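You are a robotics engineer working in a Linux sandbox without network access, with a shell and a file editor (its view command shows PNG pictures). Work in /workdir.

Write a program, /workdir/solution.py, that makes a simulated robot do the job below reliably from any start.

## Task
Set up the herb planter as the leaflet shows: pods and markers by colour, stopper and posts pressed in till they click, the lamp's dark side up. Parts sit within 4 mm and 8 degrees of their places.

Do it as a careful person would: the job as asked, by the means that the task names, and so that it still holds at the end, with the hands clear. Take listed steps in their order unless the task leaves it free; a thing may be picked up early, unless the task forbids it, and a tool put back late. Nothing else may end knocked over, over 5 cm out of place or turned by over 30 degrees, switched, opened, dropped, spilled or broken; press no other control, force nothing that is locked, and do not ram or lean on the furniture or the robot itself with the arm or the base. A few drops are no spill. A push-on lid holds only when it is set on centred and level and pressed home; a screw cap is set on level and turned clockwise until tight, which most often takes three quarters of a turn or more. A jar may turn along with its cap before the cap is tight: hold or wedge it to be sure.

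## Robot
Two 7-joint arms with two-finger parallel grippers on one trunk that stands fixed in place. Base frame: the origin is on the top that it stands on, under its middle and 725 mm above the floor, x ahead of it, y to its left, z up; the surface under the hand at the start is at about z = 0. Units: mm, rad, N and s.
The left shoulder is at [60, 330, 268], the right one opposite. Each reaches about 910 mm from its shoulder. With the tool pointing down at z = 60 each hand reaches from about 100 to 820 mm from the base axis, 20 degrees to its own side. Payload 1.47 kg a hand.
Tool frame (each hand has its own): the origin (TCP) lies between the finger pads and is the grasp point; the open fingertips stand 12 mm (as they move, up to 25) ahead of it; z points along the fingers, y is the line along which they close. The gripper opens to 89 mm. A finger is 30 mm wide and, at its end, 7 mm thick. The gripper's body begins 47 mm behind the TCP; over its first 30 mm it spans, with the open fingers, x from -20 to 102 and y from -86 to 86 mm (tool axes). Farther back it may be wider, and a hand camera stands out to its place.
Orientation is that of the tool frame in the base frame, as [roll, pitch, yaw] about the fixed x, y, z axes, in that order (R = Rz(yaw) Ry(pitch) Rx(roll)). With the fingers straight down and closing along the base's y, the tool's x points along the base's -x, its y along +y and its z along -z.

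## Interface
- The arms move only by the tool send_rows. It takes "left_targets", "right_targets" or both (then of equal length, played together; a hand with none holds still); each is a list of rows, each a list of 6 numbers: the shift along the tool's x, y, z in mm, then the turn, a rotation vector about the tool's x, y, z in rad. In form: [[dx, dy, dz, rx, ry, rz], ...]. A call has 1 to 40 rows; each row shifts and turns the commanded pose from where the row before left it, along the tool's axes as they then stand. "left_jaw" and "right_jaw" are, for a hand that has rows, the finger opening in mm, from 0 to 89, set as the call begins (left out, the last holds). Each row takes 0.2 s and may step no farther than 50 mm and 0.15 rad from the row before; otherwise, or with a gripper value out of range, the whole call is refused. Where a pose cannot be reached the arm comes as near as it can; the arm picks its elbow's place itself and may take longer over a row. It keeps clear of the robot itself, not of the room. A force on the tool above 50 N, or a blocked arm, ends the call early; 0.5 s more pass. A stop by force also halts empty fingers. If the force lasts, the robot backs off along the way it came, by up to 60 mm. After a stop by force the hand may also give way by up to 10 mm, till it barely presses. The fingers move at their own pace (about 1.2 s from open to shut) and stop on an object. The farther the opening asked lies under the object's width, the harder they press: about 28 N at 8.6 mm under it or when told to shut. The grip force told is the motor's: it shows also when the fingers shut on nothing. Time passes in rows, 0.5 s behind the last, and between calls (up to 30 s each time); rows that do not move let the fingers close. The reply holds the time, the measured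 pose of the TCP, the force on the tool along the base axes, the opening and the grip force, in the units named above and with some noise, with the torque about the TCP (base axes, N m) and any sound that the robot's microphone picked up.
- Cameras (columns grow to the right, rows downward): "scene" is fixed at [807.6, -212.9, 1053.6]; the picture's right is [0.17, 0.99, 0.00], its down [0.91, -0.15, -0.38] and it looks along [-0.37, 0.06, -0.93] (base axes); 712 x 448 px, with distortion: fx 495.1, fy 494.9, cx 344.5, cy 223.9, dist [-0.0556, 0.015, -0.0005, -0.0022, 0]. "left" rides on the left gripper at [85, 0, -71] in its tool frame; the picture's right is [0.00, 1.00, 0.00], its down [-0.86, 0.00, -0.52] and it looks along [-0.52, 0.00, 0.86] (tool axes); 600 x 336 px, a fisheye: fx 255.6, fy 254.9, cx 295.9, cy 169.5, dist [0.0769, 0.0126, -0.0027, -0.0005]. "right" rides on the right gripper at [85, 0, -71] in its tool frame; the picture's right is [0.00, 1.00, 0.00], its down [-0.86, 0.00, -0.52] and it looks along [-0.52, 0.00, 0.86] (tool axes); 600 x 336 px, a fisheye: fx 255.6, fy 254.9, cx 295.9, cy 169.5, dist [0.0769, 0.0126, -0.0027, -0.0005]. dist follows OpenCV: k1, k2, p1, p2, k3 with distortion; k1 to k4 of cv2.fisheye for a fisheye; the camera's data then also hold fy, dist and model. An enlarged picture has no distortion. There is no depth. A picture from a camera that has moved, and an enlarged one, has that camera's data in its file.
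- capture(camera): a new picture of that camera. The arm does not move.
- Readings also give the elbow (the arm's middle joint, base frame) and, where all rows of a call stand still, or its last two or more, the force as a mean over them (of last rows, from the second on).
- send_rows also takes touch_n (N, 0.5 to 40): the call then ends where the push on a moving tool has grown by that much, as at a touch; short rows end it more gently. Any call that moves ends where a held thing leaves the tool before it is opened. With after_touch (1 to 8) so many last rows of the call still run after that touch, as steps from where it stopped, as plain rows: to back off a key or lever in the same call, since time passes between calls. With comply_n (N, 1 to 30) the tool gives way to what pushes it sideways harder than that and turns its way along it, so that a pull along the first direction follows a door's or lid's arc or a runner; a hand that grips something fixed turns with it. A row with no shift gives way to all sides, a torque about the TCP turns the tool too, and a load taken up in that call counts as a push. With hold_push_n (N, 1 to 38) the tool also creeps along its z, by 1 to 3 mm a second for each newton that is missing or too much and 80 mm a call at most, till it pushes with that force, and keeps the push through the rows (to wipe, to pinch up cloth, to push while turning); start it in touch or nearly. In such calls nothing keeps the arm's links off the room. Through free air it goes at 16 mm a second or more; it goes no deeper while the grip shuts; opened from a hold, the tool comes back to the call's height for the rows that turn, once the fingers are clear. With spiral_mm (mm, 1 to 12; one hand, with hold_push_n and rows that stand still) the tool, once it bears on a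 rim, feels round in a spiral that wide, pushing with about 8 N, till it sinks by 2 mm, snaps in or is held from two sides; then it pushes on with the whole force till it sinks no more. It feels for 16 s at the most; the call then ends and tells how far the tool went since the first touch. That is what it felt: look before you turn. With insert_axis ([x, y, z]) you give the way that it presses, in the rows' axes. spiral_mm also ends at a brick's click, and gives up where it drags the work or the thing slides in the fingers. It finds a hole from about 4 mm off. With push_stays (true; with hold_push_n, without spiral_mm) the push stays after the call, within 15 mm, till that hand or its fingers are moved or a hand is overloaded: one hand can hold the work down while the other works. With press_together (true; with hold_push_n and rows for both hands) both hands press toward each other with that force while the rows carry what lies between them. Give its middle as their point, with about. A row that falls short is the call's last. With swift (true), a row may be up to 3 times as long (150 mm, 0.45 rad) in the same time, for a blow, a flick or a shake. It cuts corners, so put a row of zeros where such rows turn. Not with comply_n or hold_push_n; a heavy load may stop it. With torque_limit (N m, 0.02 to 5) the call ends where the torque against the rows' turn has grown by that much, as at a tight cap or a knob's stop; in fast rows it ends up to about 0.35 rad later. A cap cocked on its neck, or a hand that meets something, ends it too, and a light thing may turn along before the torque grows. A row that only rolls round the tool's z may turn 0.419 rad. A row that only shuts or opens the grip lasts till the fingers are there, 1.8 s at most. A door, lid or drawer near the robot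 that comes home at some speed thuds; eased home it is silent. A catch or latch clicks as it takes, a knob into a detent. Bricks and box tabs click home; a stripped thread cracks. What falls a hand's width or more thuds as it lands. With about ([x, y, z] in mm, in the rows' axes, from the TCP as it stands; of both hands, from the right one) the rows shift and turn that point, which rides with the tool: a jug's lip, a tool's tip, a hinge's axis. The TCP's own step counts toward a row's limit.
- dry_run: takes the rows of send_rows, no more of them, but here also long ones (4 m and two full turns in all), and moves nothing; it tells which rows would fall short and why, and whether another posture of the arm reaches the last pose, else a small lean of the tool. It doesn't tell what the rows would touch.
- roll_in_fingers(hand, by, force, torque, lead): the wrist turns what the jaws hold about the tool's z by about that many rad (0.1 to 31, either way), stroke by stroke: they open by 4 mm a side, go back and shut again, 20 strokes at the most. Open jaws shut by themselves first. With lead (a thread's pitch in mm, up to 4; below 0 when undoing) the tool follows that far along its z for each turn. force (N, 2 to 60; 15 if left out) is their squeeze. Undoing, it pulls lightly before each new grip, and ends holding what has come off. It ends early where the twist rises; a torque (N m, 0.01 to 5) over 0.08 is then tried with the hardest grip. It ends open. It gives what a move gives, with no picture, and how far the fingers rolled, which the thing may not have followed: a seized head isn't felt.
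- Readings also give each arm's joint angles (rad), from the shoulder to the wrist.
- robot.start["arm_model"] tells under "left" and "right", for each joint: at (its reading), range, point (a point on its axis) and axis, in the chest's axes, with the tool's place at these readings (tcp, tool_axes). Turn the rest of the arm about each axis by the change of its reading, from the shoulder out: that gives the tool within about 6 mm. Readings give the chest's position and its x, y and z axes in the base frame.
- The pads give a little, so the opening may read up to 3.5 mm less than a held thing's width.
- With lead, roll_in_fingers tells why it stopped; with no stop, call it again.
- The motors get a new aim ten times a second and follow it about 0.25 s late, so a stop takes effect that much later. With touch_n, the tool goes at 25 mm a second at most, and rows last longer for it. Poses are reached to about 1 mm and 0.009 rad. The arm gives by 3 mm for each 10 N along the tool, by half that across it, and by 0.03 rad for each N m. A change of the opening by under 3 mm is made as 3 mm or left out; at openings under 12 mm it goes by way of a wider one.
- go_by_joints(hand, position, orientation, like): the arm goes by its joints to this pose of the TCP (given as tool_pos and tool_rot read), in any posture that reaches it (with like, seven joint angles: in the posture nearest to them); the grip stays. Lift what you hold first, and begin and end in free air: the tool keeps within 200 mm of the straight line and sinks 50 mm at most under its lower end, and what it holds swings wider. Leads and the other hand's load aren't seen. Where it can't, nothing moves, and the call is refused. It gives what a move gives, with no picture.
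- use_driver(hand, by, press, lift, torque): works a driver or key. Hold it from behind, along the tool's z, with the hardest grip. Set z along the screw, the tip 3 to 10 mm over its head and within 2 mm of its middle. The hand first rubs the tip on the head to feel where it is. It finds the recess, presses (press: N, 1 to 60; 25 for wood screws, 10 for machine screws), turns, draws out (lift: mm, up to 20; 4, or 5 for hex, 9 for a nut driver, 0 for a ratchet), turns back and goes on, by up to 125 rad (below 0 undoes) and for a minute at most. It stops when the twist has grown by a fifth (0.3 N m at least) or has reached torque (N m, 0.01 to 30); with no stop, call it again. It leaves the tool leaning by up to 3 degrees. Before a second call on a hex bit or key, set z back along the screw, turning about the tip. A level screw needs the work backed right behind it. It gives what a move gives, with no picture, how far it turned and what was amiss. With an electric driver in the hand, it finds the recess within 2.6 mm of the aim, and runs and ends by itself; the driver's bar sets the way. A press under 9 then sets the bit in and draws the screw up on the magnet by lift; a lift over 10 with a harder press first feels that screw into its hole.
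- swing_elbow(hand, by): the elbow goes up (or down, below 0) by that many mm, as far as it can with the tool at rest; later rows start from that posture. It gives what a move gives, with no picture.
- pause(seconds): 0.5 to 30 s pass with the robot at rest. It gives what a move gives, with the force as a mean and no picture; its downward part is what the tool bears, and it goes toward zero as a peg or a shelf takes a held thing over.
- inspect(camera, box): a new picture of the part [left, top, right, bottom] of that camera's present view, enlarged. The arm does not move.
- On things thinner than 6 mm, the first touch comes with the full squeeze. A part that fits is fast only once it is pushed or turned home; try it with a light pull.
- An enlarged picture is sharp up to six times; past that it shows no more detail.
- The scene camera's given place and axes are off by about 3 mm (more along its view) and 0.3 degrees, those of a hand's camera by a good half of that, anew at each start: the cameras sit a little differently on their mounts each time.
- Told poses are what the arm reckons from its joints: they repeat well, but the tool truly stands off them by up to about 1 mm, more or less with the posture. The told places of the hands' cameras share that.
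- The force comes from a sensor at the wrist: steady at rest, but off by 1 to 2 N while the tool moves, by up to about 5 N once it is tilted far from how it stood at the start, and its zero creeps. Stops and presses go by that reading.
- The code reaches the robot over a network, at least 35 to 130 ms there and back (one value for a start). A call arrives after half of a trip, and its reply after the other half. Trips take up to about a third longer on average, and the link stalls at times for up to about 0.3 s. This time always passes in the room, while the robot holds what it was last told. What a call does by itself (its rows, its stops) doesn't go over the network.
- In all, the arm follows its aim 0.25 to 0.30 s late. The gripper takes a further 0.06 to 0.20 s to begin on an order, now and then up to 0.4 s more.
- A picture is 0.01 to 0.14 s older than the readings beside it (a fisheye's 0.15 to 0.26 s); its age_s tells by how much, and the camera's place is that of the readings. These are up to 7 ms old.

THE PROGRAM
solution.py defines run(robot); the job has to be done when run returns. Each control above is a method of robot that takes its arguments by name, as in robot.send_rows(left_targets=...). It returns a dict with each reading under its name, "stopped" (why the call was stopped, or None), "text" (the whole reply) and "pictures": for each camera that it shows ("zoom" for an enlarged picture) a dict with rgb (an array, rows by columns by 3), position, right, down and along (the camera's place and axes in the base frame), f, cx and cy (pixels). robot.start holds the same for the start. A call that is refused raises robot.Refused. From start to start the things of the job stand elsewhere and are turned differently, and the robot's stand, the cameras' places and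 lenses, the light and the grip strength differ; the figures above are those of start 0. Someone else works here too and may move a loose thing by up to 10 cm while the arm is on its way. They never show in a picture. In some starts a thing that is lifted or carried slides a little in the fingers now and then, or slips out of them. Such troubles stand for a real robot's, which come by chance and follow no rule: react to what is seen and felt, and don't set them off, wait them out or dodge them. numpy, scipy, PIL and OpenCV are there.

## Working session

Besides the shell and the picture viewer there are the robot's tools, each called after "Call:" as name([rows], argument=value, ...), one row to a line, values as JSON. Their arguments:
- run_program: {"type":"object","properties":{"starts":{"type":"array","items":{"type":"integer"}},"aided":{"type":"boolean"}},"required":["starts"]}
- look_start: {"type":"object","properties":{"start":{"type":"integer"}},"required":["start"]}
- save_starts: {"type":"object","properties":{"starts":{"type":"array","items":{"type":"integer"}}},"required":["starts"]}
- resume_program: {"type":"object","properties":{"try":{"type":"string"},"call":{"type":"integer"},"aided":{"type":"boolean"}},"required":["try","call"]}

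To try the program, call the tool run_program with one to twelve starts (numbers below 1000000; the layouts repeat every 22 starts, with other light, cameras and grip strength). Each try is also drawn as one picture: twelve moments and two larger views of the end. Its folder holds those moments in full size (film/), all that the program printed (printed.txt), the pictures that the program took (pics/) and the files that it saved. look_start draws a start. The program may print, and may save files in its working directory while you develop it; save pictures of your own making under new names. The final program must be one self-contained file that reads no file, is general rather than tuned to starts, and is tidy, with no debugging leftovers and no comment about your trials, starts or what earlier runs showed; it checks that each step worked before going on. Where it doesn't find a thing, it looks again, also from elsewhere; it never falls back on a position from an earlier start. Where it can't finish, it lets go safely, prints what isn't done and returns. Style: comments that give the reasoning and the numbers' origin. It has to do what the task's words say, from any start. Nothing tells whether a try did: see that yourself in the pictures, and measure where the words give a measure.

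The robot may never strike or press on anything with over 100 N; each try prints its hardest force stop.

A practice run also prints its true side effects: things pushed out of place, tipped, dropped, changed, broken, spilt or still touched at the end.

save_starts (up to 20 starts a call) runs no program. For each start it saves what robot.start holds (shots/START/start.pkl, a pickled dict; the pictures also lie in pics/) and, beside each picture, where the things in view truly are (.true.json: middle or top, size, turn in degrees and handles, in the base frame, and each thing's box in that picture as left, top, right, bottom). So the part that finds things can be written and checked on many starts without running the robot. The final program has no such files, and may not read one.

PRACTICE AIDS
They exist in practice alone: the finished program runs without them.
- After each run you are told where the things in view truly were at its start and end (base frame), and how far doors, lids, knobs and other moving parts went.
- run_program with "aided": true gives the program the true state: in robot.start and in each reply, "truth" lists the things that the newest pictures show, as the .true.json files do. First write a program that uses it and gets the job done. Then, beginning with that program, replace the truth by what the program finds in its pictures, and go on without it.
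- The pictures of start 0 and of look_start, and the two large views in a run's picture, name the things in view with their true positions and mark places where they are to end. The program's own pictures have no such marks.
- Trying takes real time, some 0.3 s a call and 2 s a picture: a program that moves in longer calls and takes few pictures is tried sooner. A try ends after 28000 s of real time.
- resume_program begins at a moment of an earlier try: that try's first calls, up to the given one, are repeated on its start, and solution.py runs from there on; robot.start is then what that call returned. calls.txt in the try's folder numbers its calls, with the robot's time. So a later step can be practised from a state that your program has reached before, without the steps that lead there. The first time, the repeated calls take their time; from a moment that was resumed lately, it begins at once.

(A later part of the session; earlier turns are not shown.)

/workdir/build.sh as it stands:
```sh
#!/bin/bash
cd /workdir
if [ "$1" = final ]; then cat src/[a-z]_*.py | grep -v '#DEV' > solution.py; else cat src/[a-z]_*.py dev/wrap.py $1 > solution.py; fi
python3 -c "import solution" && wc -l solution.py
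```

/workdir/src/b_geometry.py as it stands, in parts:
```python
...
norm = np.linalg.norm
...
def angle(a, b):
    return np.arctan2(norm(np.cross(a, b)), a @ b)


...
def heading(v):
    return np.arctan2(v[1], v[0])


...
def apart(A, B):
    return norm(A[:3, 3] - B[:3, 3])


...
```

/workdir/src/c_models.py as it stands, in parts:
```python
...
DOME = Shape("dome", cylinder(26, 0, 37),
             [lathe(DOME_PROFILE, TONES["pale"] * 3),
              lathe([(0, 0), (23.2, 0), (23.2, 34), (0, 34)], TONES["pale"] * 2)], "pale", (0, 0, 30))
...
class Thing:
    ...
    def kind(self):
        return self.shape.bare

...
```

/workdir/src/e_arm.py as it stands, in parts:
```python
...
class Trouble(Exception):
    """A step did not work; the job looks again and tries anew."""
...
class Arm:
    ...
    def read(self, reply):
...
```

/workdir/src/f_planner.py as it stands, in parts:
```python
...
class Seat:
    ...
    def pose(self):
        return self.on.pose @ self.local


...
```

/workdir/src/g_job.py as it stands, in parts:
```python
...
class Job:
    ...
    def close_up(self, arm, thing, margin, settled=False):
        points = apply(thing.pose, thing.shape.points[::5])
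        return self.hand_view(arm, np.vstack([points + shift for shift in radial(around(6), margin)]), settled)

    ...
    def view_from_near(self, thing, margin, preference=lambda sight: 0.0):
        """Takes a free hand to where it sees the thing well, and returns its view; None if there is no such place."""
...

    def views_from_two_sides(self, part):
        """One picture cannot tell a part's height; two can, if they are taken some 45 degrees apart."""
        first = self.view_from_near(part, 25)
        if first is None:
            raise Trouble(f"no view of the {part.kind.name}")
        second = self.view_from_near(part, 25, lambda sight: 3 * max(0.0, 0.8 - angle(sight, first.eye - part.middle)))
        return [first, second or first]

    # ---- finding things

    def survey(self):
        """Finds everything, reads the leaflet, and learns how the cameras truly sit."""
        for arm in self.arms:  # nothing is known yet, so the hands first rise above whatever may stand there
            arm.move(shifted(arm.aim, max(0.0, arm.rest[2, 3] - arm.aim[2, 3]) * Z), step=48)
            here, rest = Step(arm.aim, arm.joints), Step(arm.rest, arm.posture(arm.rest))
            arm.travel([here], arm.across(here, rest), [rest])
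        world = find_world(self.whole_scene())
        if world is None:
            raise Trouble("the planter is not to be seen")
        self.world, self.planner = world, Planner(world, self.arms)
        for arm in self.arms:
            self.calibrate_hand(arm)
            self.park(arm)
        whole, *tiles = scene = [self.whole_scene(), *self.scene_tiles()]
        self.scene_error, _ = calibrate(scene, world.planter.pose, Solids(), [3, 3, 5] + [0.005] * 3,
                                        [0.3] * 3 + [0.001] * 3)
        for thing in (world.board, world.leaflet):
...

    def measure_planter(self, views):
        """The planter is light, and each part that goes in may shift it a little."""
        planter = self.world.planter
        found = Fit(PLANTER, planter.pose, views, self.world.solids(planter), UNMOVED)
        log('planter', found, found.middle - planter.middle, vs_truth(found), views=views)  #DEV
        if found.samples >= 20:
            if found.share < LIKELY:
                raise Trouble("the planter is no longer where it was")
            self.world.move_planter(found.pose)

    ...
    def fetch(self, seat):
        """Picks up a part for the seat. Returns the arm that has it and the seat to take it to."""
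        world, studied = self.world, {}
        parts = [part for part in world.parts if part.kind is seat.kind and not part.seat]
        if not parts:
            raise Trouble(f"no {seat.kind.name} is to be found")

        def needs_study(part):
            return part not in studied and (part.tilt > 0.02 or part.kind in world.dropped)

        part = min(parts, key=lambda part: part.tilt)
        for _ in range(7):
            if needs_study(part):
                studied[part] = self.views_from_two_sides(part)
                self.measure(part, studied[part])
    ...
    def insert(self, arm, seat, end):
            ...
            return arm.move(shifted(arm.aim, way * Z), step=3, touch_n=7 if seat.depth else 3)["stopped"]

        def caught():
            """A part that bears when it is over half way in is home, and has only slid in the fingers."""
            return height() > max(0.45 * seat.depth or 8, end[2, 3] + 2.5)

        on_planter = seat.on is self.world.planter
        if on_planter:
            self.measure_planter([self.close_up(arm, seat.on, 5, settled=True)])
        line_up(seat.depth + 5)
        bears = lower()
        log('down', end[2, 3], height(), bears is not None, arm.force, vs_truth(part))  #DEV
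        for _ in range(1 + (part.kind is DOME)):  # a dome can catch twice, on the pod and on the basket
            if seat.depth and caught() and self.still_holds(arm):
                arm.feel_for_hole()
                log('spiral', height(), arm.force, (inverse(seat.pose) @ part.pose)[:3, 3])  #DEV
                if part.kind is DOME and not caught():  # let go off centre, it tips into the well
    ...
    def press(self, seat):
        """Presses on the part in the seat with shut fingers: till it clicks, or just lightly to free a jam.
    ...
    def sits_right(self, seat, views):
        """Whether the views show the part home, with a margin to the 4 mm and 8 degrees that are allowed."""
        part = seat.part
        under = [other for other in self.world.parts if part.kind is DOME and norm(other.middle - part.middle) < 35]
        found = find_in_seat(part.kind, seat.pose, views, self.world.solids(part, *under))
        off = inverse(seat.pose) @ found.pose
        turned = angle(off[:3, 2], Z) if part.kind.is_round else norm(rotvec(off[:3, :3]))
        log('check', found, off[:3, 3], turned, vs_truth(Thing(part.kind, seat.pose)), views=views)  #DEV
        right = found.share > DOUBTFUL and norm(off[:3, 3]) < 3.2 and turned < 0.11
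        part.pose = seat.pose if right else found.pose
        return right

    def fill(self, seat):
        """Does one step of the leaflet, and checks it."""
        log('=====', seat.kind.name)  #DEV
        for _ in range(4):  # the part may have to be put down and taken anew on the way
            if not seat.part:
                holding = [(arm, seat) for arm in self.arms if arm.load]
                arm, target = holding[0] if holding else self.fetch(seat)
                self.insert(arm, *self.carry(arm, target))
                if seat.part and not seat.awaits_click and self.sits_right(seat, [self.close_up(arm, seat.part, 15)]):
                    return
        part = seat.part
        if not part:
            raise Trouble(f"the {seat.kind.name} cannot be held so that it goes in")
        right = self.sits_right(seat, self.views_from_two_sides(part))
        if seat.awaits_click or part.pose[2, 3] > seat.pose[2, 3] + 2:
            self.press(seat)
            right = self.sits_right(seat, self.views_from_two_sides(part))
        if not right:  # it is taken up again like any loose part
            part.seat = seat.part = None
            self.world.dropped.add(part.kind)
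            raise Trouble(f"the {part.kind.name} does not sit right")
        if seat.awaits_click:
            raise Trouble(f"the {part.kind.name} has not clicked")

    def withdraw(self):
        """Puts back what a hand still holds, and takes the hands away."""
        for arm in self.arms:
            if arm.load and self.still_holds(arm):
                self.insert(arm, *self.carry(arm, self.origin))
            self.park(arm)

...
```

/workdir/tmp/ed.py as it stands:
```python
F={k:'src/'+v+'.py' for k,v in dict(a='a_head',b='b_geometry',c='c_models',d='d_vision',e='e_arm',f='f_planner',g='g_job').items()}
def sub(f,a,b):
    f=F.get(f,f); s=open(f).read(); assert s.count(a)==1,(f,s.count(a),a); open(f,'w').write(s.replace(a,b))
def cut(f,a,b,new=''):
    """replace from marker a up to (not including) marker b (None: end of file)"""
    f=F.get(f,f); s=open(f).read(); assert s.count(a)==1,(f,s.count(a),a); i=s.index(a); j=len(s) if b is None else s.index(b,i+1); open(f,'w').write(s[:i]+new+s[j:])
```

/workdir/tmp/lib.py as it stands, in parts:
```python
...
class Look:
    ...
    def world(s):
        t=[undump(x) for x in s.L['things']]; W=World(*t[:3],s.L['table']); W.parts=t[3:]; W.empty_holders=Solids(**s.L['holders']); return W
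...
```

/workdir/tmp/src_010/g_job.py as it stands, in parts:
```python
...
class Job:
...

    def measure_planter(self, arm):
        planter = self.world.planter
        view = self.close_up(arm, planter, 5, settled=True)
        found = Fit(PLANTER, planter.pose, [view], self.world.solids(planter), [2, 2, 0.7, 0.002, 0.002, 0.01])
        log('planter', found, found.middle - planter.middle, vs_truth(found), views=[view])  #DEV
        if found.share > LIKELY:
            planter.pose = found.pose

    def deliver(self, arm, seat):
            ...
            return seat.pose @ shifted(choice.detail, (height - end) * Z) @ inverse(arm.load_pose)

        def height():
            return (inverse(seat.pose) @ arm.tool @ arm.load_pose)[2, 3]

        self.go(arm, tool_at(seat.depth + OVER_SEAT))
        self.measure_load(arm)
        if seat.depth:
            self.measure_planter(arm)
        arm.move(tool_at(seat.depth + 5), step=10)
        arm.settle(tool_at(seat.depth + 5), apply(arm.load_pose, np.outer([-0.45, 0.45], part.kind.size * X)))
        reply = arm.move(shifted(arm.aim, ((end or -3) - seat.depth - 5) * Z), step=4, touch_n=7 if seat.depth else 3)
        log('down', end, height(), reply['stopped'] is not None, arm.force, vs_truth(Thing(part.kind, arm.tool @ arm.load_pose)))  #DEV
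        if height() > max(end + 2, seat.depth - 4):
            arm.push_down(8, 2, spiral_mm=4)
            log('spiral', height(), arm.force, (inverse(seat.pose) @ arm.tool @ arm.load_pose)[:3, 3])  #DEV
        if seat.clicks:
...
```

```bash
cd /workdir && cat src/d_vision.py
```

```text
# ---------------------------------------------------------------------------------------- seeing

# How far a fit may move a pose (standard deviations along and about the three axes).
STANDING = np.array([30, 30, 0.03, 0.0003, 0.0003, 0.3])
LOOSE = np.array([30, 30, 2.0, 0.3, 0.3, 0.3])
FREE = np.array([30, 30, 30, 0.3, 0.3, 0.3])
UNMOVED = np.array([1.5, 1.5, 0.7, 0.002, 0.002, 0.01])


def camera_pose(picture):
    return pose(picture["position"], np.array([picture["right"], picture["down"], picture["along"]], float).T)


class View:
    """An enlarged picture (these have no distortion), with the solids of the robot that hide parts of it."""

    def __init__(self, picture, mount_error, robot_solids):
        self.image = cv2.GaussianBlur(np.asarray(picture["rgb"], np.float32), (0, 0), 0.8)
        self.told = camera_pose(picture)
        self.camera = self.told @ mount_error
        self.focal, self.centre = picture["f"], np.array([picture["cx"], picture["cy"]])
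        self.robot_solids = robot_solids

    @property
    def eye(self):
        return self.camera[:3, 3]

    def pixels(self, points):
        local = (points - self.eye) @ self.camera[:3, :3]
        return local[..., :2] * (self.focal / np.maximum(local[..., 2:], 1)) + self.centre

    def border(self, points):
        """How many pixels inside the picture the points lie."""
        pixels = self.pixels(points)
        return np.minimum(pixels, self.image.shape[1::-1] - pixels).min(-1)

    def at_height(self, pixels, z):
        rays = np.c_[(pixels - self.centre) / self.focal, np.ones(len(pixels))] @ self.camera[:3, :3].T
        return self.eye + rays * (z - self.eye[2]) / np.minimum(rays[:, 2:], -0.01)

    def pixel_size(self, point):
        return max(1.0, (point - self.eye) @ self.camera[:3, 2]) / self.focal

    def colours(self, points):
        """The colours at a table of points."""
        return cv2.remap(self.image, self.pixels(points).astype(np.float32), None, cv2.INTER_LINEAR,
                         borderMode=cv2.BORDER_REPLICATE)

    def colours_when_shifted(self, points, shifts):
        """The same as [point, shift]. Searches spend their time here, hence the single precision."""
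        points, shifts = (np.float32(v @ self.camera[:3, :3]).T for v in (points - self.eye, shifts))
        x, y, z = points[:, :, None] + np.ascontiguousarray(shifts)[:, None]
        scale, (cx, cy) = float(self.focal) / z, self.centre.tolist()
        return cv2.remap(self.image, x * scale + cx, y * scale + cy, cv2.INTER_NEAREST,
                         borderMode=cv2.BORDER_REPLICATE)

    def mask(self, colour):
        hsv = cv2.cvtColor(self.image / 255, cv2.COLOR_RGB2HSV)
        hsv[..., 0] = (hsv[..., 0] + 30) % 360 - 30
        return cv2.inRange(hsv, *np.array(COLOURS[colour], float).T) > 0

    def edges(self, shape, T, others):
        """The edge samples that show: their points, the directions out across them, and their tones."""
        pixel = self.pixel_size(apply(T, shape.middle))
        near = shape.edges if T[2, 3] < PLANTER_TOP else shape.edges_on_planter
        edges = near if pixel < 0.55 else shape.edges_from_afar
        sight = unit(apply(inverse(T), self.eye) - edges[:, 0])
        facing = np.einsum("nij,nj->ni", edges[:, 3:5], sight)
        shown = np.where(edges[:, 4].any(1), (facing[:, 0] > 0) != (facing[:, 1] > 0), facing[:, 0] > 0.2)
        edges, sight = edges[shown], sight[shown]
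        across = unit(np.cross(edges[:, 1], sight))
        across *= np.sign((across * edges[:, 2]).sum(1, keepdims=True))
        points = apply(T, edges[:, 0])
        # Other things are taken a little larger, so that their own edges are not mistaken for these.
        shown = (self.border(points) > 4) & ~(others + self.robot_solids).hide(points, self.eye, -3 * pixel)
        if len(shape.solids.half) > 1:
            shown &= ~shape.solids.moved(T).hide(points, self.eye, shrink=1.1)
        return points[shown], across[shown] @ T[:3, :3].T, edges[shown, 5:].transpose(0, 2, 1)

    def offsets(self, shape, T, others, reach):
        """Looks across each edge sample for its step in tone, up to `reach` mm or 3 pixels away.

        Gives the samples' points and directions, how far out the step lies, how clear it is (0 to 1),
        and how exact such an offset is.
        """
        points, across, tones = self.edges(shape, T, others)
        pixel = self.pixel_size(apply(T, shape.middle))
        noise = max(0.35, 0.7 * pixel)
        if len(points) == 0:
            return points, across, np.zeros(0), np.zeros(0), noise
        step = 0.7 * pixel
        reach = max(reach, 3 * pixel)
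        count = int(reach / step) + 3
        out = np.arange(-count, count + 1) * step
        profile = self.colours(points[:, None] + out[:, None] * across[:, None]) @ tones
        drop = (profile[:, :-4] - profile[:, 4:]).max(2)
        before, here, after, out = drop[:, :-2], drop[:, 1:-1], drop[:, 2:], out[3:-3]
        clear = np.clip(here, 0, 1.5) * ((here >= before) & (here > after))
        best = np.arange(len(points)), (clear * (1 - 0.5 * (out / reach) ** 2)).argmax(1)
        bend = np.minimum(before[best] - 2 * here[best] + after[best], -1e-6)
        offset = out[best[1]] + step * np.clip(0.5 * (before[best] - after[best]) / bend, -0.5, 0.5)
        return points, across, offset, np.clip(1.25 * clear[best] - 0.25, 0, 1), noise

    def agreement(self, shape, T, known):
        """The share of the edges found at pose T; those that only tell of the `known` direction do not count."""
        _, across, offsets, clear, _ = self.offsets(shape, T, Solids(), 2.0)
        weights = np.minimum(1, 3 - 3 * (across @ known) ** 2)
        return weights @ (clear * np.exp(-0.5 * (offsets / 0.9) ** 2)) / (weights.sum() + 0.5)


class Fit(Thing):
    """A shape's pose, moved from a guess until its edges lie on those in the views.

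    `freedom` holds the guess's standard deviations, in the axes and about the origin of `frame`.
    Afterwards `share` is the part of the edges that was found, and `evidence` adds up found less
    missing samples, so that of two poses the one that explains more of the picture wins.
    """

    def __init__(self, shape, guess, views, others, freedom, frame=None, reach=5.0):
        frame = pose(apply(guess, shape.middle)) if frame is None else frame
        axes, change = frame[:3, :3], np.zeros(6)
        super().__init__(shape, guess)
        for reach in np.geomspace(reach, 1.5, 5):
            rows, offsets, clear, noise = [], [], [], []
            for view in views:
                points, across, *found = view.offsets(shape, self.pose, others, reach)
                arms = apply(inverse(frame), points) - change[:3]
                rows.append(np.c_[across @ axes, np.cross(arms, across @ axes), np.ones(len(points))])
                for pile, values in zip((offsets, clear, noise), found):
                    pile.append(np.broadcast_to(values, len(points)))
            rows, offsets, clear, noise = (np.concatenate(pile) for pile in (rows, offsets, clear, noise))
            # Blur and light swell an outline a little; a seventh unknown keeps that from passing for nearness.
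            step = robust_step(rows, offsets, clear / noise ** 2, np.maximum(noise, reach / 4),
                               [*freedom, 0.2], np.r_[change, 0])
            change += step[:6]
            self.pose = frame @ pose(change[:3], turn(change[3:])) @ inverse(frame) @ guess
        found = clear * np.exp(-0.5 * ((offsets - rows @ step) / (1.5 * noise)) ** 2)
        self.samples = len(found)
        self.share, self.evidence = found.sum() / max(len(found), 12), (found - 0.5).sum()
        # A cylinder's outline is much the same either way up, so a fallen pose has to be clearly better.
        self.merit = self.evidence - (0.04 * self.samples + 3) * max(0.0, self.tilt - 0.6)


def robust_step(rows, offsets, weights, scale, freedom, change):
    """A least squares step in which offsets far beyond `scale` count little."""
    step, prior = np.zeros(len(change)), 1 / np.asarray(freedom) ** 2
    for widen in (3, 1.5, 1, 1):
        # Neighbouring samples share their errors, so about four of them count as one.
        w = weights / 4 / (1 + ((offsets - rows @ step) / (2 * widen * scale)) ** 2) ** 2
        step = np.linalg.solve((rows.T * w) @ rows + np.diag(prior), rows.T @ (w * offsets) - prior * change)
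    return step


def best_shift(shape, T, shifts, view, others):
    """Tries pose T at each of the shifts, by the step in tone across some of its edge samples."""
    points, across, tones = view.edges(shape, T, others)
    if len(points) < 8:
        return -np.inf, T
    some = np.linspace(0, len(points) - 1, min(len(points), 48)).astype(int)
    probe = 0.8 * shape.grain * across[some]
    inside, outside = (view.colours_when_shifted(points[some] + side * probe, shifts) for side in (-1, 1))
    steps = (inside - outside) @ tones[some].astype(np.float32)
    scores = np.tanh(0.7 * np.maximum(steps[..., 0], steps[..., 1])).mean(0)
    return scores.max(), shifted(T, shifts[scores.argmax()])


def best_fit(shape, guesses, views, others, freedom, count=4, frame=None):
    """Fits the best few of the (score, pose) guesses and keeps the one with the most evidence."""
    guesses = sorted(guesses, key=lambda guess: -guess[0])[:count]
    fits = [Fit(shape, T, views, others, freedom, frame, 2 * shape.grain) for _, T in guesses]
    return max(fits, key=lambda fit: fit.merit)


def find_in_fingers(kind, T, pads, view):
    """The pose of a part that was last at T. Its weight can draw it down along the pads or turn it about them."""
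    closing = pads[:3, 1]
    down = unit(closing * closing[2] - Z)

    def slid(way, by):
        return shifted(pads @ pose(R=turn(by * Y)) @ inverse(pads) @ T, way * down)

    def worth(change):
        """One picture leaves much open, so a change has to show the more clearly the larger it is."""
        way, by = change
        doubt = 0.1 * (way > 0) + 0.004 * way + 0.1 * (abs(by) > 0.02) + 0.5 * abs(by)
        return view.agreement(kind, slid(way, by), closing) - doubt

    turns = np.arange(-20, 21) * 0.015
    guess = slid(*max(itertools.product(np.arange(0, 21, 1.5), turns[::1 if kind.size[2] > 60 else 2]), key=worth))
    return Fit(kind, guess, [view], Solids(), [0.3, 0.2, 0.4, 0.003, 0.01, 0.003], pads, 2)


def find_in_seat(kind, home, views, others):
    """The pose of a part that has been put at `home`: there, unless a raised or tipped pose fits clearly better."""
    there = Fit(kind, home, views, others, [1.0, 1.0, 0.7, 0.015, 0.015, 0.03])
    pivot = home @ pose(12 * Z)
    tipped = [pivot @ pose(-12 * Z, turn(lean)) for lean in radial(around(6), min(0.2, 12 / kind.size.max()))]
    guesses = [(0, T) for T in tipped + [shifted(home, z * Z) for z in (0, 5, 10, 15, 25)]]
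    other = best_fit(kind, guesses, views, others, [0.7, 0.7, 3, 0.1, 0.1, 0.2], len(guesses), pivot)
    return other if other.share > there.share + 0.15 else there


def turns_about_z(shape, R=np.eye(3), span=2 * np.pi):
    """R turned about the vertical in steps that move the shape's ends by about two grains."""
    if shape.is_round and abs(R[2, 2]) > 0.99:
        return [R]
    count = int(np.ceil(span * shape.size.max() / 2 / (2.5 * shape.grain)))
    return [turn(a * Z) @ R for a in np.arange(count) * span / count]


def blobs(view, mask, spacing):
    """The pixels of each patch of a mask, thinned out to about `spacing` mm."""
    # Highlights, lettering and a pod's seed hole leave gaps of up to 14 mm in a patch.
    gap = int(7 / view.pixel_size(view.at_height(view.centre[None], 40)[0])) * 2 + 1
    mask = cv2.erode(cv2.dilate(mask.astype(np.uint8), np.ones((gap + 4, gap + 4))), np.ones((gap, gap)))
    count, labels, stats, middles = cv2.connectedComponentsWithStats(mask)
    for label in range(1, count):
        left, top, width, height, area = stats[label]
        step = spacing / view.pixel_size(view.at_height(middles[[label]], 40)[0])
        grid = np.mgrid[left:left + width - 1:step, top:top + height - 1:step].reshape(2, -1).T
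        grid = grid[labels[grid[:, 1].round().astype(int), grid[:, 0].round().astype(int)] == label]
        if len(grid) >= 6 and area > 50:
            yield grid


def find_planter(view):
    seeds = [view.at_height(pixels, BOARD_TOP + PLANTER_TOP) for pixels in blobs(view, view.mask("pale"), 6)]
    seeds = [places[(places[:, 0] > 0) & (norm(places, axis=1) < 1000)] for places in seeds]
    guesses = [best_shift(PLANTER, pose(places.mean(0) - R @ PLANTER.spot, R), places - places.mean(0), view, Solids())
               for places in seeds if len(places) > 150 for R in turns_about_z(PLANTER)]
    return best_fit(PLANTER, guesses, [view], Solids(), STANDING, 8) if guesses else None


def find_around(shape, centre, reach, turns, view, others):
    """Looks for a large thing at all places within `reach` of a point."""
    steps = np.arange(-reach, reach + 1, shape.grain)
    shifts = np.array(list(itertools.product(steps, steps, [0.0])))
    guesses = [best_shift(shape, pose(centre, R), shifts, view, others) for R in turns]
    return best_fit(shape, guesses, [view], others, STANDING)


def calibrate(views, planter, others, camera_freedom, planter_freedom):
    """How a camera sits on its mount, and the planter's pose, from views of the planter."""
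    change, start = np.zeros(12), planter
    for reach in (12, 8, 5, 3, 2, 1.5, 1.5):
        mount_error = pose(change[:3], turn(change[3:6]))
        planter = pose(start[:3, 3] + change[6:9], turn(change[9:]) @ start[:3, :3])
        rows, offsets, weights = [], [], []
        for view in views:
            view.camera = view.told @ mount_error
            points, across, offset, clear, noise = view.offsets(PLANTER, planter, others, reach)
            axes = view.camera[:3, :3]
            rows.append(np.c_[-across @ axes, -np.cross(points - view.eye, across) @ axes,
                              across, np.cross(points - planter[:3, 3], across)])
            offsets.append(offset)
            weights.append(clear / noise ** 2)
        change += robust_step(*map(np.concatenate, (rows, offsets, weights)), reach / 4,
                              np.r_[camera_freedom, planter_freedom], change)
    return mount_error, planter


KIT = {LAMP: 1, BASKET: 3, **dict.fromkeys(PODS.values(), 1), STOPPER: 1, **dict.fromkeys(MARKERS.values(), 1),
       DOME: 3, POST: 2}
TABLE = box((-1500, 1500), (-1500, 1500), (-200, 0))
MAST = cylinder(62, 0, 210) + cylinder(30, 210, 1000)
SURE, LIKELY, DOUBTFUL = 0.75, 0.5, 0.4  # shares of a part's edges that have to be found


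class World:
    """What is known to stand on the table."""

    def __init__(self, planter, board, leaflet, table_outline):
        self.planter, self.board, self.leaflet, self.table_outline = planter, board, leaflet, table_outline
        self.parts, self.empty_holders = [], Solids()
        self.vanished = []  # parts that were not where they should have been
        self.dropped = set()  # kinds of which one has left the fingers, and may now lie anywhere

    def solids(self, *without):
        things = [self.planter, self.leaflet, *self.parts]
        return sum((thing.solids for thing in things if thing not in without), self.empty_holders + MAST)

    def missing(self, kind):
        return KIT[kind] - sum(part.kind is kind for part in self.parts)

    def forget(self, part):
        self.parts.remove(part)
        self.vanished.append(part)

    def move_planter(self, T):
        self.planter.pose = T
        for part in self.parts:
            if part.seat:
                part.pose = part.seat.pose

    def on_table(self, points, margin):
        corners = self.table_outline
        inward = unit(np.cross(Z, np.roll(corners, -1, 0) - corners))
        return (points @ inward.T - (corners * inward).sum(1)).min(1) > margin

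    def work_area(self):
        """Points 30 mm apart, just above the board and the table round it."""
        places = np.array(list(itertools.product(range(0, 1001, 30), range(-900, 901, 30), [30.0])))
        return places[self.on_table(places, -30) & (self.board.margin(places) > -260)]

    def places(self, kind, view, pixels, height):
        """The points that the pixels show, if they lie at this height above whatever a part can rest on."""
        places = view.at_height(pixels, height)
        for support in [self.board] + [self.planter] * (kind in self.dropped):
            higher = view.at_height(pixels, height + support.pose[2, 3] + support.shape.size[2])
            places = np.where(support.margin(higher)[:, None] > 0, higher, places)
        return places

    def guesses(self, shape, R, view, pixels, others, level=True):
        """For each turn of R about the vertical, the best of the places where the pixels could show the shape."""
        height = shape.spot @ R[2] - (shape.points @ R[2]).min()
        if level:
            places = self.places(shape.bare, view, pixels, height)
        else:
            places = view.at_height(pixels, height)
            places = places[np.abs(self.board.margin(places) + 15) < 25]
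        if len(places) == 0:
            return []
        middle = places[np.argmin(norm(places - places.mean(0), axis=1))]
        return [best_shift(shape, pose(middle - R @ shape.spot, R), places - middle, view, others)
                for R in turns_about_z(shape, R, np.pi if R[2, 2] > 0.99 else 2 * np.pi)]

    def standing(self, kind, views, pixels, others):
        shape = kind.with_holder
        return best_fit(shape, self.guesses(shape, np.eye(3), views[0], pixels, others), views, others, STANDING)

    def anyhow(self, kind, views, pixels, others):
        """The best reading of some pixels of the first view as a part that stands, leans or lies."""
        standing = self.standing(kind, views, pixels, others)
        squat = kind.with_holder is kind
        if not squat and kind not in self.dropped:  # any long edge would pass for a lying post
            return standing
        tilts = (0, np.pi / 2, np.pi) if squat else (0,) if kind is LAMP else (np.pi / 2,)
        guesses = [guess for tilt in tilts for guess in self.guesses(kind, turn(tilt * X), views[0], pixels, others)]
        if squat:  # half on the board, half on the table
            guesses += self.guesses(kind, turn(0.38 * X), views[0], pixels, others, level=False)
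        loose = best_fit(kind, guesses, views, others, LOOSE, 10)
        nearly_standing = loose.tilt < 0.15 and abs(loose.middle[2] - standing.middle[2]) < 4
        return standing if standing.merit > loose.merit - (20 if nearly_standing else 4) else loose

    def unexplained(self, kind, view, pixels, others):
        """Those of the pixels that lie over the table, in reach, and do not show a known thing."""
        places = self.places(kind, view, pixels, kind.spot[2] - kind.with_holder.points[:, 2].min())
        keep = self.on_table(places, -60) & (norm(places, axis=1) < 1150)
        keep[keep] = ~(others + view.robot_solids).hide(places[keep], view.eye, shrink=-3.0)
        return pixels[keep]

    def patches(self, kind, views):
        """The patches in a part's colour, each from a view that shows it well; large ones are cut up."""
        for view in views:
            for pixels in blobs(view, view.mask(kind.colour), kind.grain):
                pixels = self.unexplained(kind, view, pixels, self.solids())
                if len(pixels) < 6:
                    continue
                places = view.at_height(pixels, BOARD_TOP + kind.spot[2]) - (kind.spot - kind.middle)
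                central = view.border(places) >= np.max([other.border(places) for other in views], 0)
                cells = (places - places.min(0))[:, :2] // max(90, kind.size[0]) @ [1, 100]
                for cell in np.unique(cells[central]):
                    yield view, pixels[cells == cell]

    def search(self, views, disproved=()):
        """Adds the missing parts that the views show: first those that surely stand, then the others."""
        for read, enough in ((self.standing, SURE), (self.anyhow, LIKELY)):
            for kind in filter(self.missing, KIT):
                found = [(read(kind, [view], pixels, self.solids()), view, pixels)
                         for view, pixels in self.patches(kind, views)]
                while found and self.missing(kind):
                    found.sort(key=lambda entry: entry[0].merit + 0.2 * entry[0].samples)  # half hidden ones last
                    part, view, pixels = found.pop()
                    if (part.share < enough or part.samples < 24 + 12 * min(part.tilt, 1)
                            or any(old.kind is kind and norm(old.middle - part.middle) < 10 for old in disproved)):
                        continue
                    core = apply(part.pose, 0.8 * kind.points + 0.2 * kind.middle)
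                    if all(other.solids.clearance(core) > -1 for other in (self.planter, self.leaflet, *self.parts)):
                        self.parts.append(part)
                        rest = self.unexplained(kind, view, pixels, self.solids())
                        if len(rest) >= 6:
                            found.append((read(kind, [view], rest, self.solids()), view, rest))

    def update(self, whole, tiles, held):
        """Follows the planter if it has moved, drops the parts that are gone and seeks the missing ones."""
        planter, others = self.planter, self.solids(self.planter)
        if Fit(PLANTER, planter.pose, tiles, others, UNMOVED).share < SURE:
            found = find_around(PLANTER, planter.pose[:3, 3], 130, turns_about_z(PLANTER), whole, Solids())
            if found.merit > Fit(PLANTER, planter.pose, [whole], Solids(), UNMOVED).merit + 5:
                self.move_planter(found.pose)
        for part in [part for part in self.parts if not part.seat and part not in held]:
            found = Fit(part.shape, part.pose, tiles, self.solids(part), UNMOVED)
            if found.samples >= 24 and found.share < LIKELY:
                self.parts.remove(part)
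        self.search(tiles, disproved=self.vanished)


def find_world(view):
    """The planter, the board under it, the leaflet behind that, and the table's outline; None if unsure."""
    planter = find_planter(view)
    if planter is None or planter.share < LIKELY:
        return None
    board = find_around(BOARD, planter.middle * [1, 1, 0], 200, turns_about_z(BOARD, span=np.pi), view, planter.solids)
    if board.pose[:3, 1] @ board.middle > 0:
        board.pose = board.pose @ pose(R=turn(np.pi * Z))  # its y now points to the robot's side
    turns = [board.pose[:3, :3] @ turn(a * Z) @ turn(LEAFLET_SLOPE * X) for a in np.arange(-0.6, 0.61, 0.05)]
    leaflet = find_around(LEAFLET, apply(board.pose, [0, 220, 0]), 250, turns, view, planter.solids)
    wood = cv2.morphologyEx(view.mask("wood").astype(np.uint8), cv2.MORPH_OPEN, np.ones((5, 5), np.uint8))
    contour = max(cv2.findContours(wood, cv2.RETR_EXTERNAL, cv2.CHAIN_APPROX_SIMPLE)[0], key=cv2.contourArea)
    hull = cv2.convexHull(view.at_height(contour[:, 0], 0)[:, :2].astype(np.float32))[:, 0]
    return World(planter, board, leaflet, np.c_[hull, np.zeros(len(hull))])


def read_leaflet(leaflet, view):
    """The herbs' colours, counted from the stopper, in the panel "from above" at the sheet's lower right."""
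    panel = np.stack(np.meshgrid(np.arange(10, 200.0), np.arange(16, 81.0), [0.0]), -1)[:, :, 0]
    picture = view.colours(apply(leaflet.pose, panel))
    hue, saturation, brightness = cv2.split(cv2.cvtColor(picture / np.percentile(picture, 80, (0, 1)).astype(np.float32),
                                                         cv2.COLOR_RGB2HSV))  # with the paper taken as white
    along = {}
    for colour in ("blue", *HERBS):
        low, high = COLOURS[colour][0]
        shown = ((hue - low) % 360 < high - low) & (saturation > 0.15) & (brightness > 0.5)
        if shown.sum() < 60:  # each disc covers about 300 square mm
            return None
        along[colour] = np.median(panel[shown, 0])
    return sorted(HERBS, key=lambda herb: abs(along[herb] - along["blue"]))
```

```bash
cd /workdir && cat src/c_models.py; cat dev/wrap.py
```

```text
# ---------------------------------------------------------------------------------------- the things

# A tone weighs red, green and blue so that a clear step from a thing to what lies round it comes to 1.
# The board is about (215, 145, 100) and the table (200, 150, 75); the coloured tones sum to zero, so
# that shadows and white things hardly count.
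TONES = {"green": np.array([-1, 1, 0]) / 40, "purple": np.array([0, -1, 1]) / 45,
         "red": np.array([1, -2, 1]) / 50, "blue": np.array([-1, 0, 1]) / 70,
         "pale": np.array([-0.5, 0, 1]) / 25, "dark": np.array([-1, -1, -1]) / 120,
         "board": np.array([1, -2, 1]) / 20}
PALE_OR_DARK = np.array([TONES["pale"], TONES["dark"]]) * 2.5  # metal mirrors whatever lies round it
DARK_OR_GREY = np.array([TONES["dark"], TONES["blue"] * 2])  # wood in deep shadow is still brown

# Where to look for a thing: ranges of hue (degrees), saturation and brightness (both 0 to 1).
COLOURS = {"green": ((90, 170), (0.3, 1), (0.2, 1)), "purple": ((255, 315), (0.3, 1), (0.25, 1)),
           "red": ((-15, 11), (0.5, 1), (0.45, 1)), "blue": ((195, 235), (0.5, 1), (0.4, 1)),
           "navy": ((200, 260), (0.3, 1), (0.1, 0.6)), "black": ((-30, 330), (0, 1), (0, 0.26)),
           "pale": ((-30, 330), (0, 0.33), (0.45, 1)), "wood": ((12, 50), (0.35, 0.85), (0.45, 1))}


def edge(point, along, outward, face, other_face, tone):
    """Edge samples as [sample, item, axis]. A sample shows if just one of its two faces is turned to the
    camera; a mark drawn on a surface has one face only. Of a pair of tones, either will do."""
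    tones = np.broadcast_to(tone, (2, 3))
    return np.stack(np.broadcast_arrays(point, along, outward, face, other_face, *tones), 1).astype(float)


def radial(angles, r, z=0.0):
    return np.stack([r * np.cos(angles), r * np.sin(angles), np.full(len(angles), z)], 1)


def ring(r, z, tone, face=(0, 1), other_face=(0, 0), outward=(1, 0), at=(0, 0)):
    """A round edge, with a sample every 3 mm; directions are given as (radial, axial)."""
    a = around(max(12, int(2 * r)))
    return edge(radial(a, r, z) + [*at, 0], radial(a + np.pi / 2, 1), radial(a, *outward),
                radial(a, *face), radial(a, *other_face), tone)


def lathe(profile, tone, spacing=3):
    """The outline of a turned body; its profile is a list of (radius, height) from the bottom up."""
    profile = np.array(profile, float)
    steps = np.diff(profile, axis=0)
    faces = unit(steps[:, ::-1] * [1, -1])
    edges = [ring(r, z, tone, below, above, below + above)
             for (r, z), below, above in zip(profile[1:], faces, faces[1:])]
    a, half_facet = around(36), np.pi / 36
    for start, step, face in zip(profile, steps, faces):
        count = int(step[1] / spacing)
        for share in (np.arange(count) + 0.5) / max(count, 1):
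            edges.append(edge(radial(a, *(start + share * step)), radial(a, *unit(step)), radial(a, *face),
                              radial(a - half_facet, *face), radial(a + half_facet, *face), tone))
    return np.vstack(edges)


def outline(block, tone, spacing):
    """The outline of a box. One without height is a patch drawn on a level surface."""
    middle, half, edges = block.poses[0, :3, 3], block.half[0], []
    for (a, b, along), sign_a, sign_b in itertools.product(((X, Z, Y), (Y, Z, X), (X, Y, Z)), (-1, 1), (-1, 1)):
        count = int(2 * half @ along / spacing)
        shares = np.linspace(-1, 1, 2 * count + 1)[1::2, None]
        points = middle + half * (sign_a * a + sign_b * b + shares * along)
        if half[2] > 0:
            edges.append(edge(points, along, sign_a * a + sign_b * b, sign_a * a, sign_b * b, tone))
        elif sign_b > 0:
            edges.append(edge(points, along, sign_a * a, Z, 0 * Z, tone))
    return np.vstack(edges)


class Shape:
    """What a thing looks like. Its origin is the middle of its underside.

    `spot` is a point that shows in `colour`, `grain` the step of a search for it. A part that stands in
    a holder has a second shape, `with_holder`.
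    """

    def __init__(self, name, solids, edges, colour=None, spot=(0, 0, 0), grain=3.0):
        self.name, self.solids = name, solids
        self.edges = self.edges_from_afar = self.edges_on_planter = np.vstack(edges)
        self.colour, self.spot, self.grain = colour, np.array(spot, float), grain
        self.points = np.vstack(solids.surfaces(2.5 * grain))
        self.size = np.ptp(self.points, axis=0)
        self.middle = self.points.min(0) + self.size / 2
        self.is_round = solids.is_round.all()
        self.holder, self.with_holder, self.bare = Solids(), self, self

    def held_by(self, holder, edges=(), above=0.0):
        self.holder = holder
        shown = self.edges[self.edges[:, 0, 2] >= above]
        self.with_holder = Shape(self.name, self.solids + holder, [shown, *edges], self.colour, self.spot, self.grain)
        self.with_holder.bare, self.with_holder.middle = self, self.middle
        return self


def in_brass_ring(shape, radius):
    profile = [(0, 0), (radius, 0), (radius, 20), (0, 20)]
    return shape.held_by(cylinder(radius, 0, 20), [lathe(profile, [-TONES["board"], TONES["dark"] * 2.5])], above=22)


def pod(colour):
    tone = TONES[colour]
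    edges = [lathe([(0, 0), (16, 0), (18, 2), (18, 37)], TONES["dark"]),
             lathe([(17.8, 38), (17.8, 46), (17, 48), (0, 48)], tone),
             ring(17.8, 38, tone, face=(1, 0), outward=(0, -1)), ring(5, 48, -tone)]
    return Shape(colour + " pod", cylinder(18, 0, 48), edges, colour, (0, 0, 44))


def marker(colour):
    plate = box((-16, 16), (-3, 3), (60, 80))
    edges = [outline(box((-15.7, 15.7), (-2.3, 2.3), (60.3, 79.7)), TONES[colour], 3),  # its edges are rounded
             lathe([(0, 0), (2, 0), (2.9, 1), (2.9, 58)], TONES[colour])]
    return in_brass_ring(Shape(colour + " marker", plate + cylinder(3, 0, 60), edges, colour, (0, 0, 70), 2.0), 8.7)


# All sizes are measured in enlarged pictures. The planter's x runs along it, its y to its back.
BOARD_TOP, PLANTER_TOP = 12.0, 60.0
WELLS = [(-70, -12), (0, -12), (70, -12)]
MARKER_HOLES = [(-35, 30), (35, 30), (105, 30)]
POST_HOLES = [(-134, 22), (134, 22)]
FILLER = (-128, -22)
HOLES = [(at, r) for places, r in ((WELLS, 22.7), (MARKER_HOLES, 3.5), (POST_HOLES, 8.3), ([FILLER], 11.2))
         for at in places]
HERBS = ("green", "purple", "red")

PLANTER = Shape("planter", box((-150, 150), (-45, 45), (0, PLANTER_TOP)),
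                [outline(box((-150, 150), (-45, 45), (30, PLANTER_TOP)), TONES["pale"] / 1.5, 10),
                 *[ring(r, PLANTER_TOP, TONES["dark"] * 1.5, at=at) for at, r in HOLES]],
                "pale", (0, 28, PLANTER_TOP), 6.0)
BOARD_BOX = box((-340, 340), (-150, 150), (0, BOARD_TOP))
BOARD = Shape("board", BOARD_BOX, [outline(BOARD_BOX, TONES["board"], 15)], grain=10.0)
SHEET = box((-210, 210), (5.5, 304.5), (-2, 0))
LEAFLET_SLOPE = np.pi / 3
LEAFLET_FOOT = box((-210, 210), (0, 190), (0, 6)).moved(pose(R=turn(-LEAFLET_SLOPE * X)))
LEAFLET = Shape("leaflet", SHEET + LEAFLET_FOOT, [outline(SHEET, TONES["pale"] / 2, 12)], grain=8.0)
PATCH = Shape("patch of the table", cylinder(110, 0, 30), [np.zeros((0, 7, 3))], grain=12.0)  # fills a hand's view

BASKET = Shape("basket", cylinder(22, 0, 44),
               [lathe([(0, 0), (20, 0), (22, 2), (22, 44), (0, 44)], DARK_OR_GREY),
                ring(19, 42, TONES["dark"] * 6)], "black", (0, 0, 22))
PODS = {colour: pod(colour) for colour in HERBS}
DOME_PROFILE = [(0, 0), (25.7, 0), (25.7, 33), (22.5, 37), (0, 37)]
DOME = Shape("dome", cylinder(26, 0, 37),
             [lathe(DOME_PROFILE, TONES["pale"] * 3),
              lathe([(0, 0), (23.2, 0), (23.2, 34), (0, 34)], TONES["pale"] * 2)], "pale", (0, 0, 30))
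# From afar the two faces of its clear wall blur into one outline; against the white planter it looks grey.
DOME.edges_from_afar = lathe([(0, 0), (24.1, 0), (24.1, 33), (22, 36), (0, 36)], TONES["pale"] * 1.5)
DOME.edges_on_planter = lathe(DOME_PROFILE, [TONES["pale"] * 3, TONES["dark"] * 5])
MARKERS = {colour: marker(colour) for colour in HERBS}
STOPPER = Shape("stopper", cylinder(15, 10, 20) + cylinder(11, 0, 10),
                [lathe([(0, 10), (15, 10), (15, 18), (13, 20), (0, 20)], TONES["blue"] * 1.5),
                 lathe([(0, 0), (10, 0), (11, 1), (11, 9)], TONES["blue"] * 1.5)], "blue", (0, 0, 15))
POST = in_brass_ring(Shape("post", cylinder(8, 0, 120) + cylinder(4.9, 120, 134),
                           [lathe([(0, 0), (7, 0), (8, 1), (8, 120), (0, 120)], PALE_OR_DARK, 7),
                            lathe([(4.9, 124), (4.9, 132), (3.3, 134), (0, 134)], PALE_OR_DARK),
                            ring(8, 120, TONES["pale"] * 2)], "pale", (0, 0, 124), 2.5), 14)
LAMP_BOX = box((-148, 148), (-18, 18), (0, 12.5))
LAMP = Shape("lamp", LAMP_BOX,
             [outline(LAMP_BOX, TONES["pale"] / 1.5, 8),
              outline(box((-110, 110), (-11.9, 11.9), (13, 13)), TONES["dark"] / 2, 5),
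              *[ring(5.4, 12.5, TONES["dark"] * 1.5, at=(x, 0)) for x, _ in POST_HOLES]],
             "navy", (0, 0, 13), 4.0).held_by(box((-97, -83), (-30, 30), (-40, 0)) + box((83, 97), (-30, 30), (-40, 0)))


class Thing:
    """A shape at a pose; `seat` is its place on the planter once it has been put there."""

    def __init__(self, shape, T):
        self.shape, self.pose, self.seat = shape, T, None

    @property
    def kind(self):
        return self.shape.bare

    @property
    def middle(self):
        return apply(self.pose, self.shape.middle)

    @property
    def solids(self):
        return self.shape.solids.moved(self.pose)

    @property
    def tilt(self):
        return angle(self.pose[:3, 2], Z)

    def margin(self, points):
        """How far inside its outline the points lie, seen from above."""
        return (self.shape.size[:2] / 2 - np.abs(apply(inverse(self.pose), points)[..., :2])).min(-1)




# ---- development wrapper
import pickle, time, traceback, os
np.set_printoptions(precision=2, suppress=True, linewidth=200)
class Spy:
    def __init__(s, robot):
        s.r, s.start, s.n, s.t = robot, robot.start, 0, 0.0; s.Refused = robot.Refused
        s.truth = list(robot.start.get('truth') or []); s.f = open('calls.log', 'w'); s.fresh = []
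    def __getattr__(s, name):
        def call(**kw):
            r = getattr(s.r, name)(**kw); s.n += 1; s.t = r.get('time_s', s.t)
            for p in (r.get('pictures') or {}).values(): p['n'] = s.n
            k = {a: (len(b) if 'targets' in a else np.round(b, 2).tolist() if isinstance(b, list) else b) for a, b in kw.items()}
            if name == 'go_by_joints' and np.abs(np.subtract(r[kw['hand'] + '_joint angles'], kw['like'])).max() > .2: log('POSTURE', np.array(kw['like']), np.array(r[kw['hand'] + '_joint angles']))
            odd = [l for l in r['text'].split('\n') if l and not l.startswith(('left_', 'right_', 'chest', 'time_s', 'left joints', 'right joints', 'truth', 'stops so far'))]
            print(s.n, s.t, name, k, '|'.join(odd)[:600] if name != 'inspect' else '', file=s.f, flush=True)
            odd = [l for l in odd if 'by as much as was asked' not in l]
            if name in ('send_rows', 'pause', 'go_by_joints') and odd and VERBOSE(odd): log('   >>', '|'.join(odd)[:400])
            if r.get('truth'): s.update(r['truth'])
            return r
        return call
    def update(s, new):
        s.fresh = new; old = list(s.truth); rest = []
        for t in new:
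            c = [o for o in old if o['name'] == t['name'] and norm(np.subtract(o['centre'], t['centre'])) < 2.5]
            if c: old.remove(c[0])
            else: rest.append(t)
        for t in rest:
            c = sorted([o for o in old if o['name'] == t['name']], key=lambda o: norm(np.subtract(o['centre'], t['centre'])))
            if c:
                s.truth.remove(c[0])
                if CUR[0] is None or shape_of(t['name']).name != CUR[0]: log('   TRUTH MOVED', t['name'], c[0]['centre'], '->', t['centre'], t['tilt'])
            s.truth.append(t)
CUR = [None]
def VERBOSE(odd): return True
def shape_of(n):
    w = n.split()
    if 'pod' in w: return PODS[w[0]]
    if 'marker' in w: return MARKERS[w[0]]
    return dict(planter=PLANTER, basket=BASKET, dome=DOME, lamp=LAMP, stopper=STOPPER, post=POST)[w[-1]]
def vs_truth(th):
    c = [t for t in SPY.fresh if shape_of(t['name']) is th.kind]
    if not c: return 'T?'
    t = min(c, key=lambda t: norm(th.middle - t['centre']))
    y = '' if th.kind.is_round else f" dyaw {np.degrees(wrap(heading(th.pose[:, 0]) - np.radians(t['yaw']))):.1f}"
    return f"T{(th.middle - t['centre']).round(1)} tilt {np.degrees(th.tilt):.0f}/{t['tilt']}{y}"
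def report(job):
    out = []; left = list(job.world.parts)
    for t in SPY.truth:
        if t['name'] == 'herb planter': continue
        p = min([p for p in left if p.kind is shape_of(t['name'])], key=lambda p: norm(p.middle - t['centre']), default=None)
        if p is None or norm(p.middle - t['centre']) > 25: out.append(f"MISSED {t['name']} {t['centre']}"); continue
        left.remove(p); e = norm(p.middle - t['centre'])
        if e > 4 or abs(np.degrees(p.tilt) - t['tilt']) > 5: out.append(f"{p.kind.name} e{e:.0f} tilt {np.degrees(p.tilt):.0f}/{t['tilt']}")
    return '; '.join(out + [f"{p.kind.name} {p.middle.round()} t{p.tilt:.1f}" for p in left if SPY.truth or p.tilt > .02] + [f'missing {k.name}' for k in KIT if job.world.missing(k)])
def dump(t): return (t.shape.name, t.shape is not t.kind, t.pose)
def log(*a, views=None):
    if a[0] == '=====': CUR[0] = a[1]
    f = lambda x: f's{x.share:.2f}/{x.samples}' if isinstance(x, Fit) else f'{x:.2f}' if isinstance(x, float) else str(x)
    print(f'{SPY.n} {SPY.t:.0f}s', ' '.join(' '.join(map(f, a)).split()), file=LOG, flush=True)
    if views:
        W = JOB[0].world
        pickle.dump(dict(tag=a[0], views=[(v.n, v.camera, vars(v.robot_solids)) for v in views], fits=[dump(x) for x in a if isinstance(x, Thing)],
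            things=[dump(t) for t in [W.planter, W.board, W.leaflet] + W.parts], table=W.table_outline, holders=vars(W.empty_holders), truth=SPY.fresh,
            arms=[(x.side, x.tool, x.load_pose if x.load else None, x.joints, x.opening) for x in JOB[0].arms]), LOOKS); LOOKS.flush()
_vi = View.__init__
def _v(self, picture, *a): _vi(self, picture, *a); self.n = picture.get('n', 0)
View.__init__ = _v
_ji = Job.__init__; JOB = [None]
def _j(self, *a): JOB[0] = self; _ji(self, *a)
Job.__init__ = _j
_run = run
def run(robot):
    global SPY, LOG, LOOKS
    SPY = Spy(robot); LOG = open('log.txt', 'w'); LOOKS = open('looks.pkl', 'wb'); t0 = time.time(); c0 = time.process_time()
    try: _run(SPY)
    except Exception: log('CRASH', traceback.format_exc())
    log('END real', time.time() - t0, 'cpu', time.process_time() - c0)
```

```bash
cd /workdir && cat > tmp/e1.py <<'EOF'
exec(open('tmp/ed.py').read())
cut('g', '    def views_from_two_sides', '    # ---- finding things', '''    def views_from_two_sides(self, part):
        """One picture cannot tell a part's height; two can, if they are taken some 45 degrees apart."""
        first = self.view_from_near(part, 25)
        if first is None:
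            raise Trouble(f"no view of the {part.kind.name}")
        second = self.view_from_near(part, 25, lambda sight: 3 * max(0.0, 0.8 - angle(sight, first.eye - part.middle)))
        return [first, second or first]

    def slanting_views(self, part):
        """Two views of a part on the planter, at right angles to each other: any lean shows in one of them."""
        views = []

        def preference(sight):
            alike = sum(abs(np.cos(heading(sight) - heading(view.eye - part.middle))) for view in views)
            return 3 * max(0.0, 0.75 - angle(sight, Z)) + 1.5 * alike ** 2

        for _ in range(2):
            view = self.view_from_near(part, 25, preference)
            if view is None:
                raise Trouble(f"no view of the {part.kind.name}")
            views.append(view)
        arm = next(arm for arm in self.arms if arm.aim is not arm.rest)
        self.measure_planter(arm)
        return views

''')
sub('g', '''    def measure_planter(self, views):
        """The planter is light, and each part that goes in may shift it a little."""
        planter = self.world.planter
''', '''    def measure_planter(self, arm):
        """The planter is light, and each part that goes in may shift it a little."""
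        planter = self.world.planter
        views = [self.close_up(arm, planter, 5, settled=True)]
''')
s=open('src/g_job.py').read().replace('self.measure_planter([self.close_up(arm, seat.on, 5, settled=True)])','self.measure_planter(arm)'); open('src/g_job.py','w').write(s)
sub('g', '''        if not parts:
            raise Trouble(f"no {seat.kind.name} is to be found")
''', '''        parts = [part for part in parts if norm((part.middle - seat.pose[:3, 3])[:2]) < 45] or parts  # in the way
        if not parts:
            raise Trouble(f"no {seat.kind.name} is to be found")
''')
sub('g', 'turned < 0.11', 'turned < 0.1')
cut('g', '                if seat.part and not seat.awaits_click and', '    def withdraw', '''                one_look_tells = seat.part and not seat.awaits_click and seat.kind is not DOME  # a dome is too faint
                if one_look_tells and self.sits_right(seat, [self.close_up(arm, seat.part, 15)]):
                    return
        part = seat.part
        if not part:
            raise Trouble(f"the {seat.kind.name} cannot be held so that it goes in")
        right = self.sits_right(seat, self.slanting_views(part))
        if seat.awaits_click or part.pose[2, 3] > seat.pose[2, 3] + 2:
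            low_enough = self.press(seat)
            right = self.sits_right(seat, self.slanting_views(part)) and low_enough
        if seat.clicks and not seat.awaits_click:  # what has clicked is home, and a pull would lift the planter
            part.pose = seat.pose
        elif not right:  # it is taken up again like any loose part
            part.seat = seat.part = None
            self.world.dropped.add(part.kind)
            raise Trouble(f"the {part.kind.name} does not sit right")
        elif seat.awaits_click:
            raise Trouble(f"the {part.kind.name} has not clicked")

''')
EOF
python tmp/e1.py && ./build.sh && python -c "import solution" && cat tmp/st.py
```

```text
1932 solution.py
import sys,re,glob,collections
D=collections.defaultdict(list)
for f in sorted(glob.glob(f'runs/{sys.argv[1]}*/log.txt')):
    k=None
    for l in open(f):
        w=l.split()
        if w[2]=='=====': k=w[-1]
        elif w[2]=='down': D[k,'down'].append(f'{float(w[4])-float(w[3]):.0f}')
        elif w[2]=='spiral': D[k,'down'][-1]+='s'
        elif w[2]=='press': D[k,'down'][-1]+='p'
        elif w[2] in('check','last','load','measure','planter'): D[k,w[2]].append(float(re.search(r' s(\d\.\d+)',l)[1]))
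for k in dict.fromkeys(k for k,_ in D):
    print(k,' '.join(D[k,'down']),'|',' '.join(f'{t} {min(D[k,t]):.2f}/{sorted(D[k,t])[len(D[k,t])//2]:.2f}' for t in('measure','last','load','planter','check') if D[k,t]))
```

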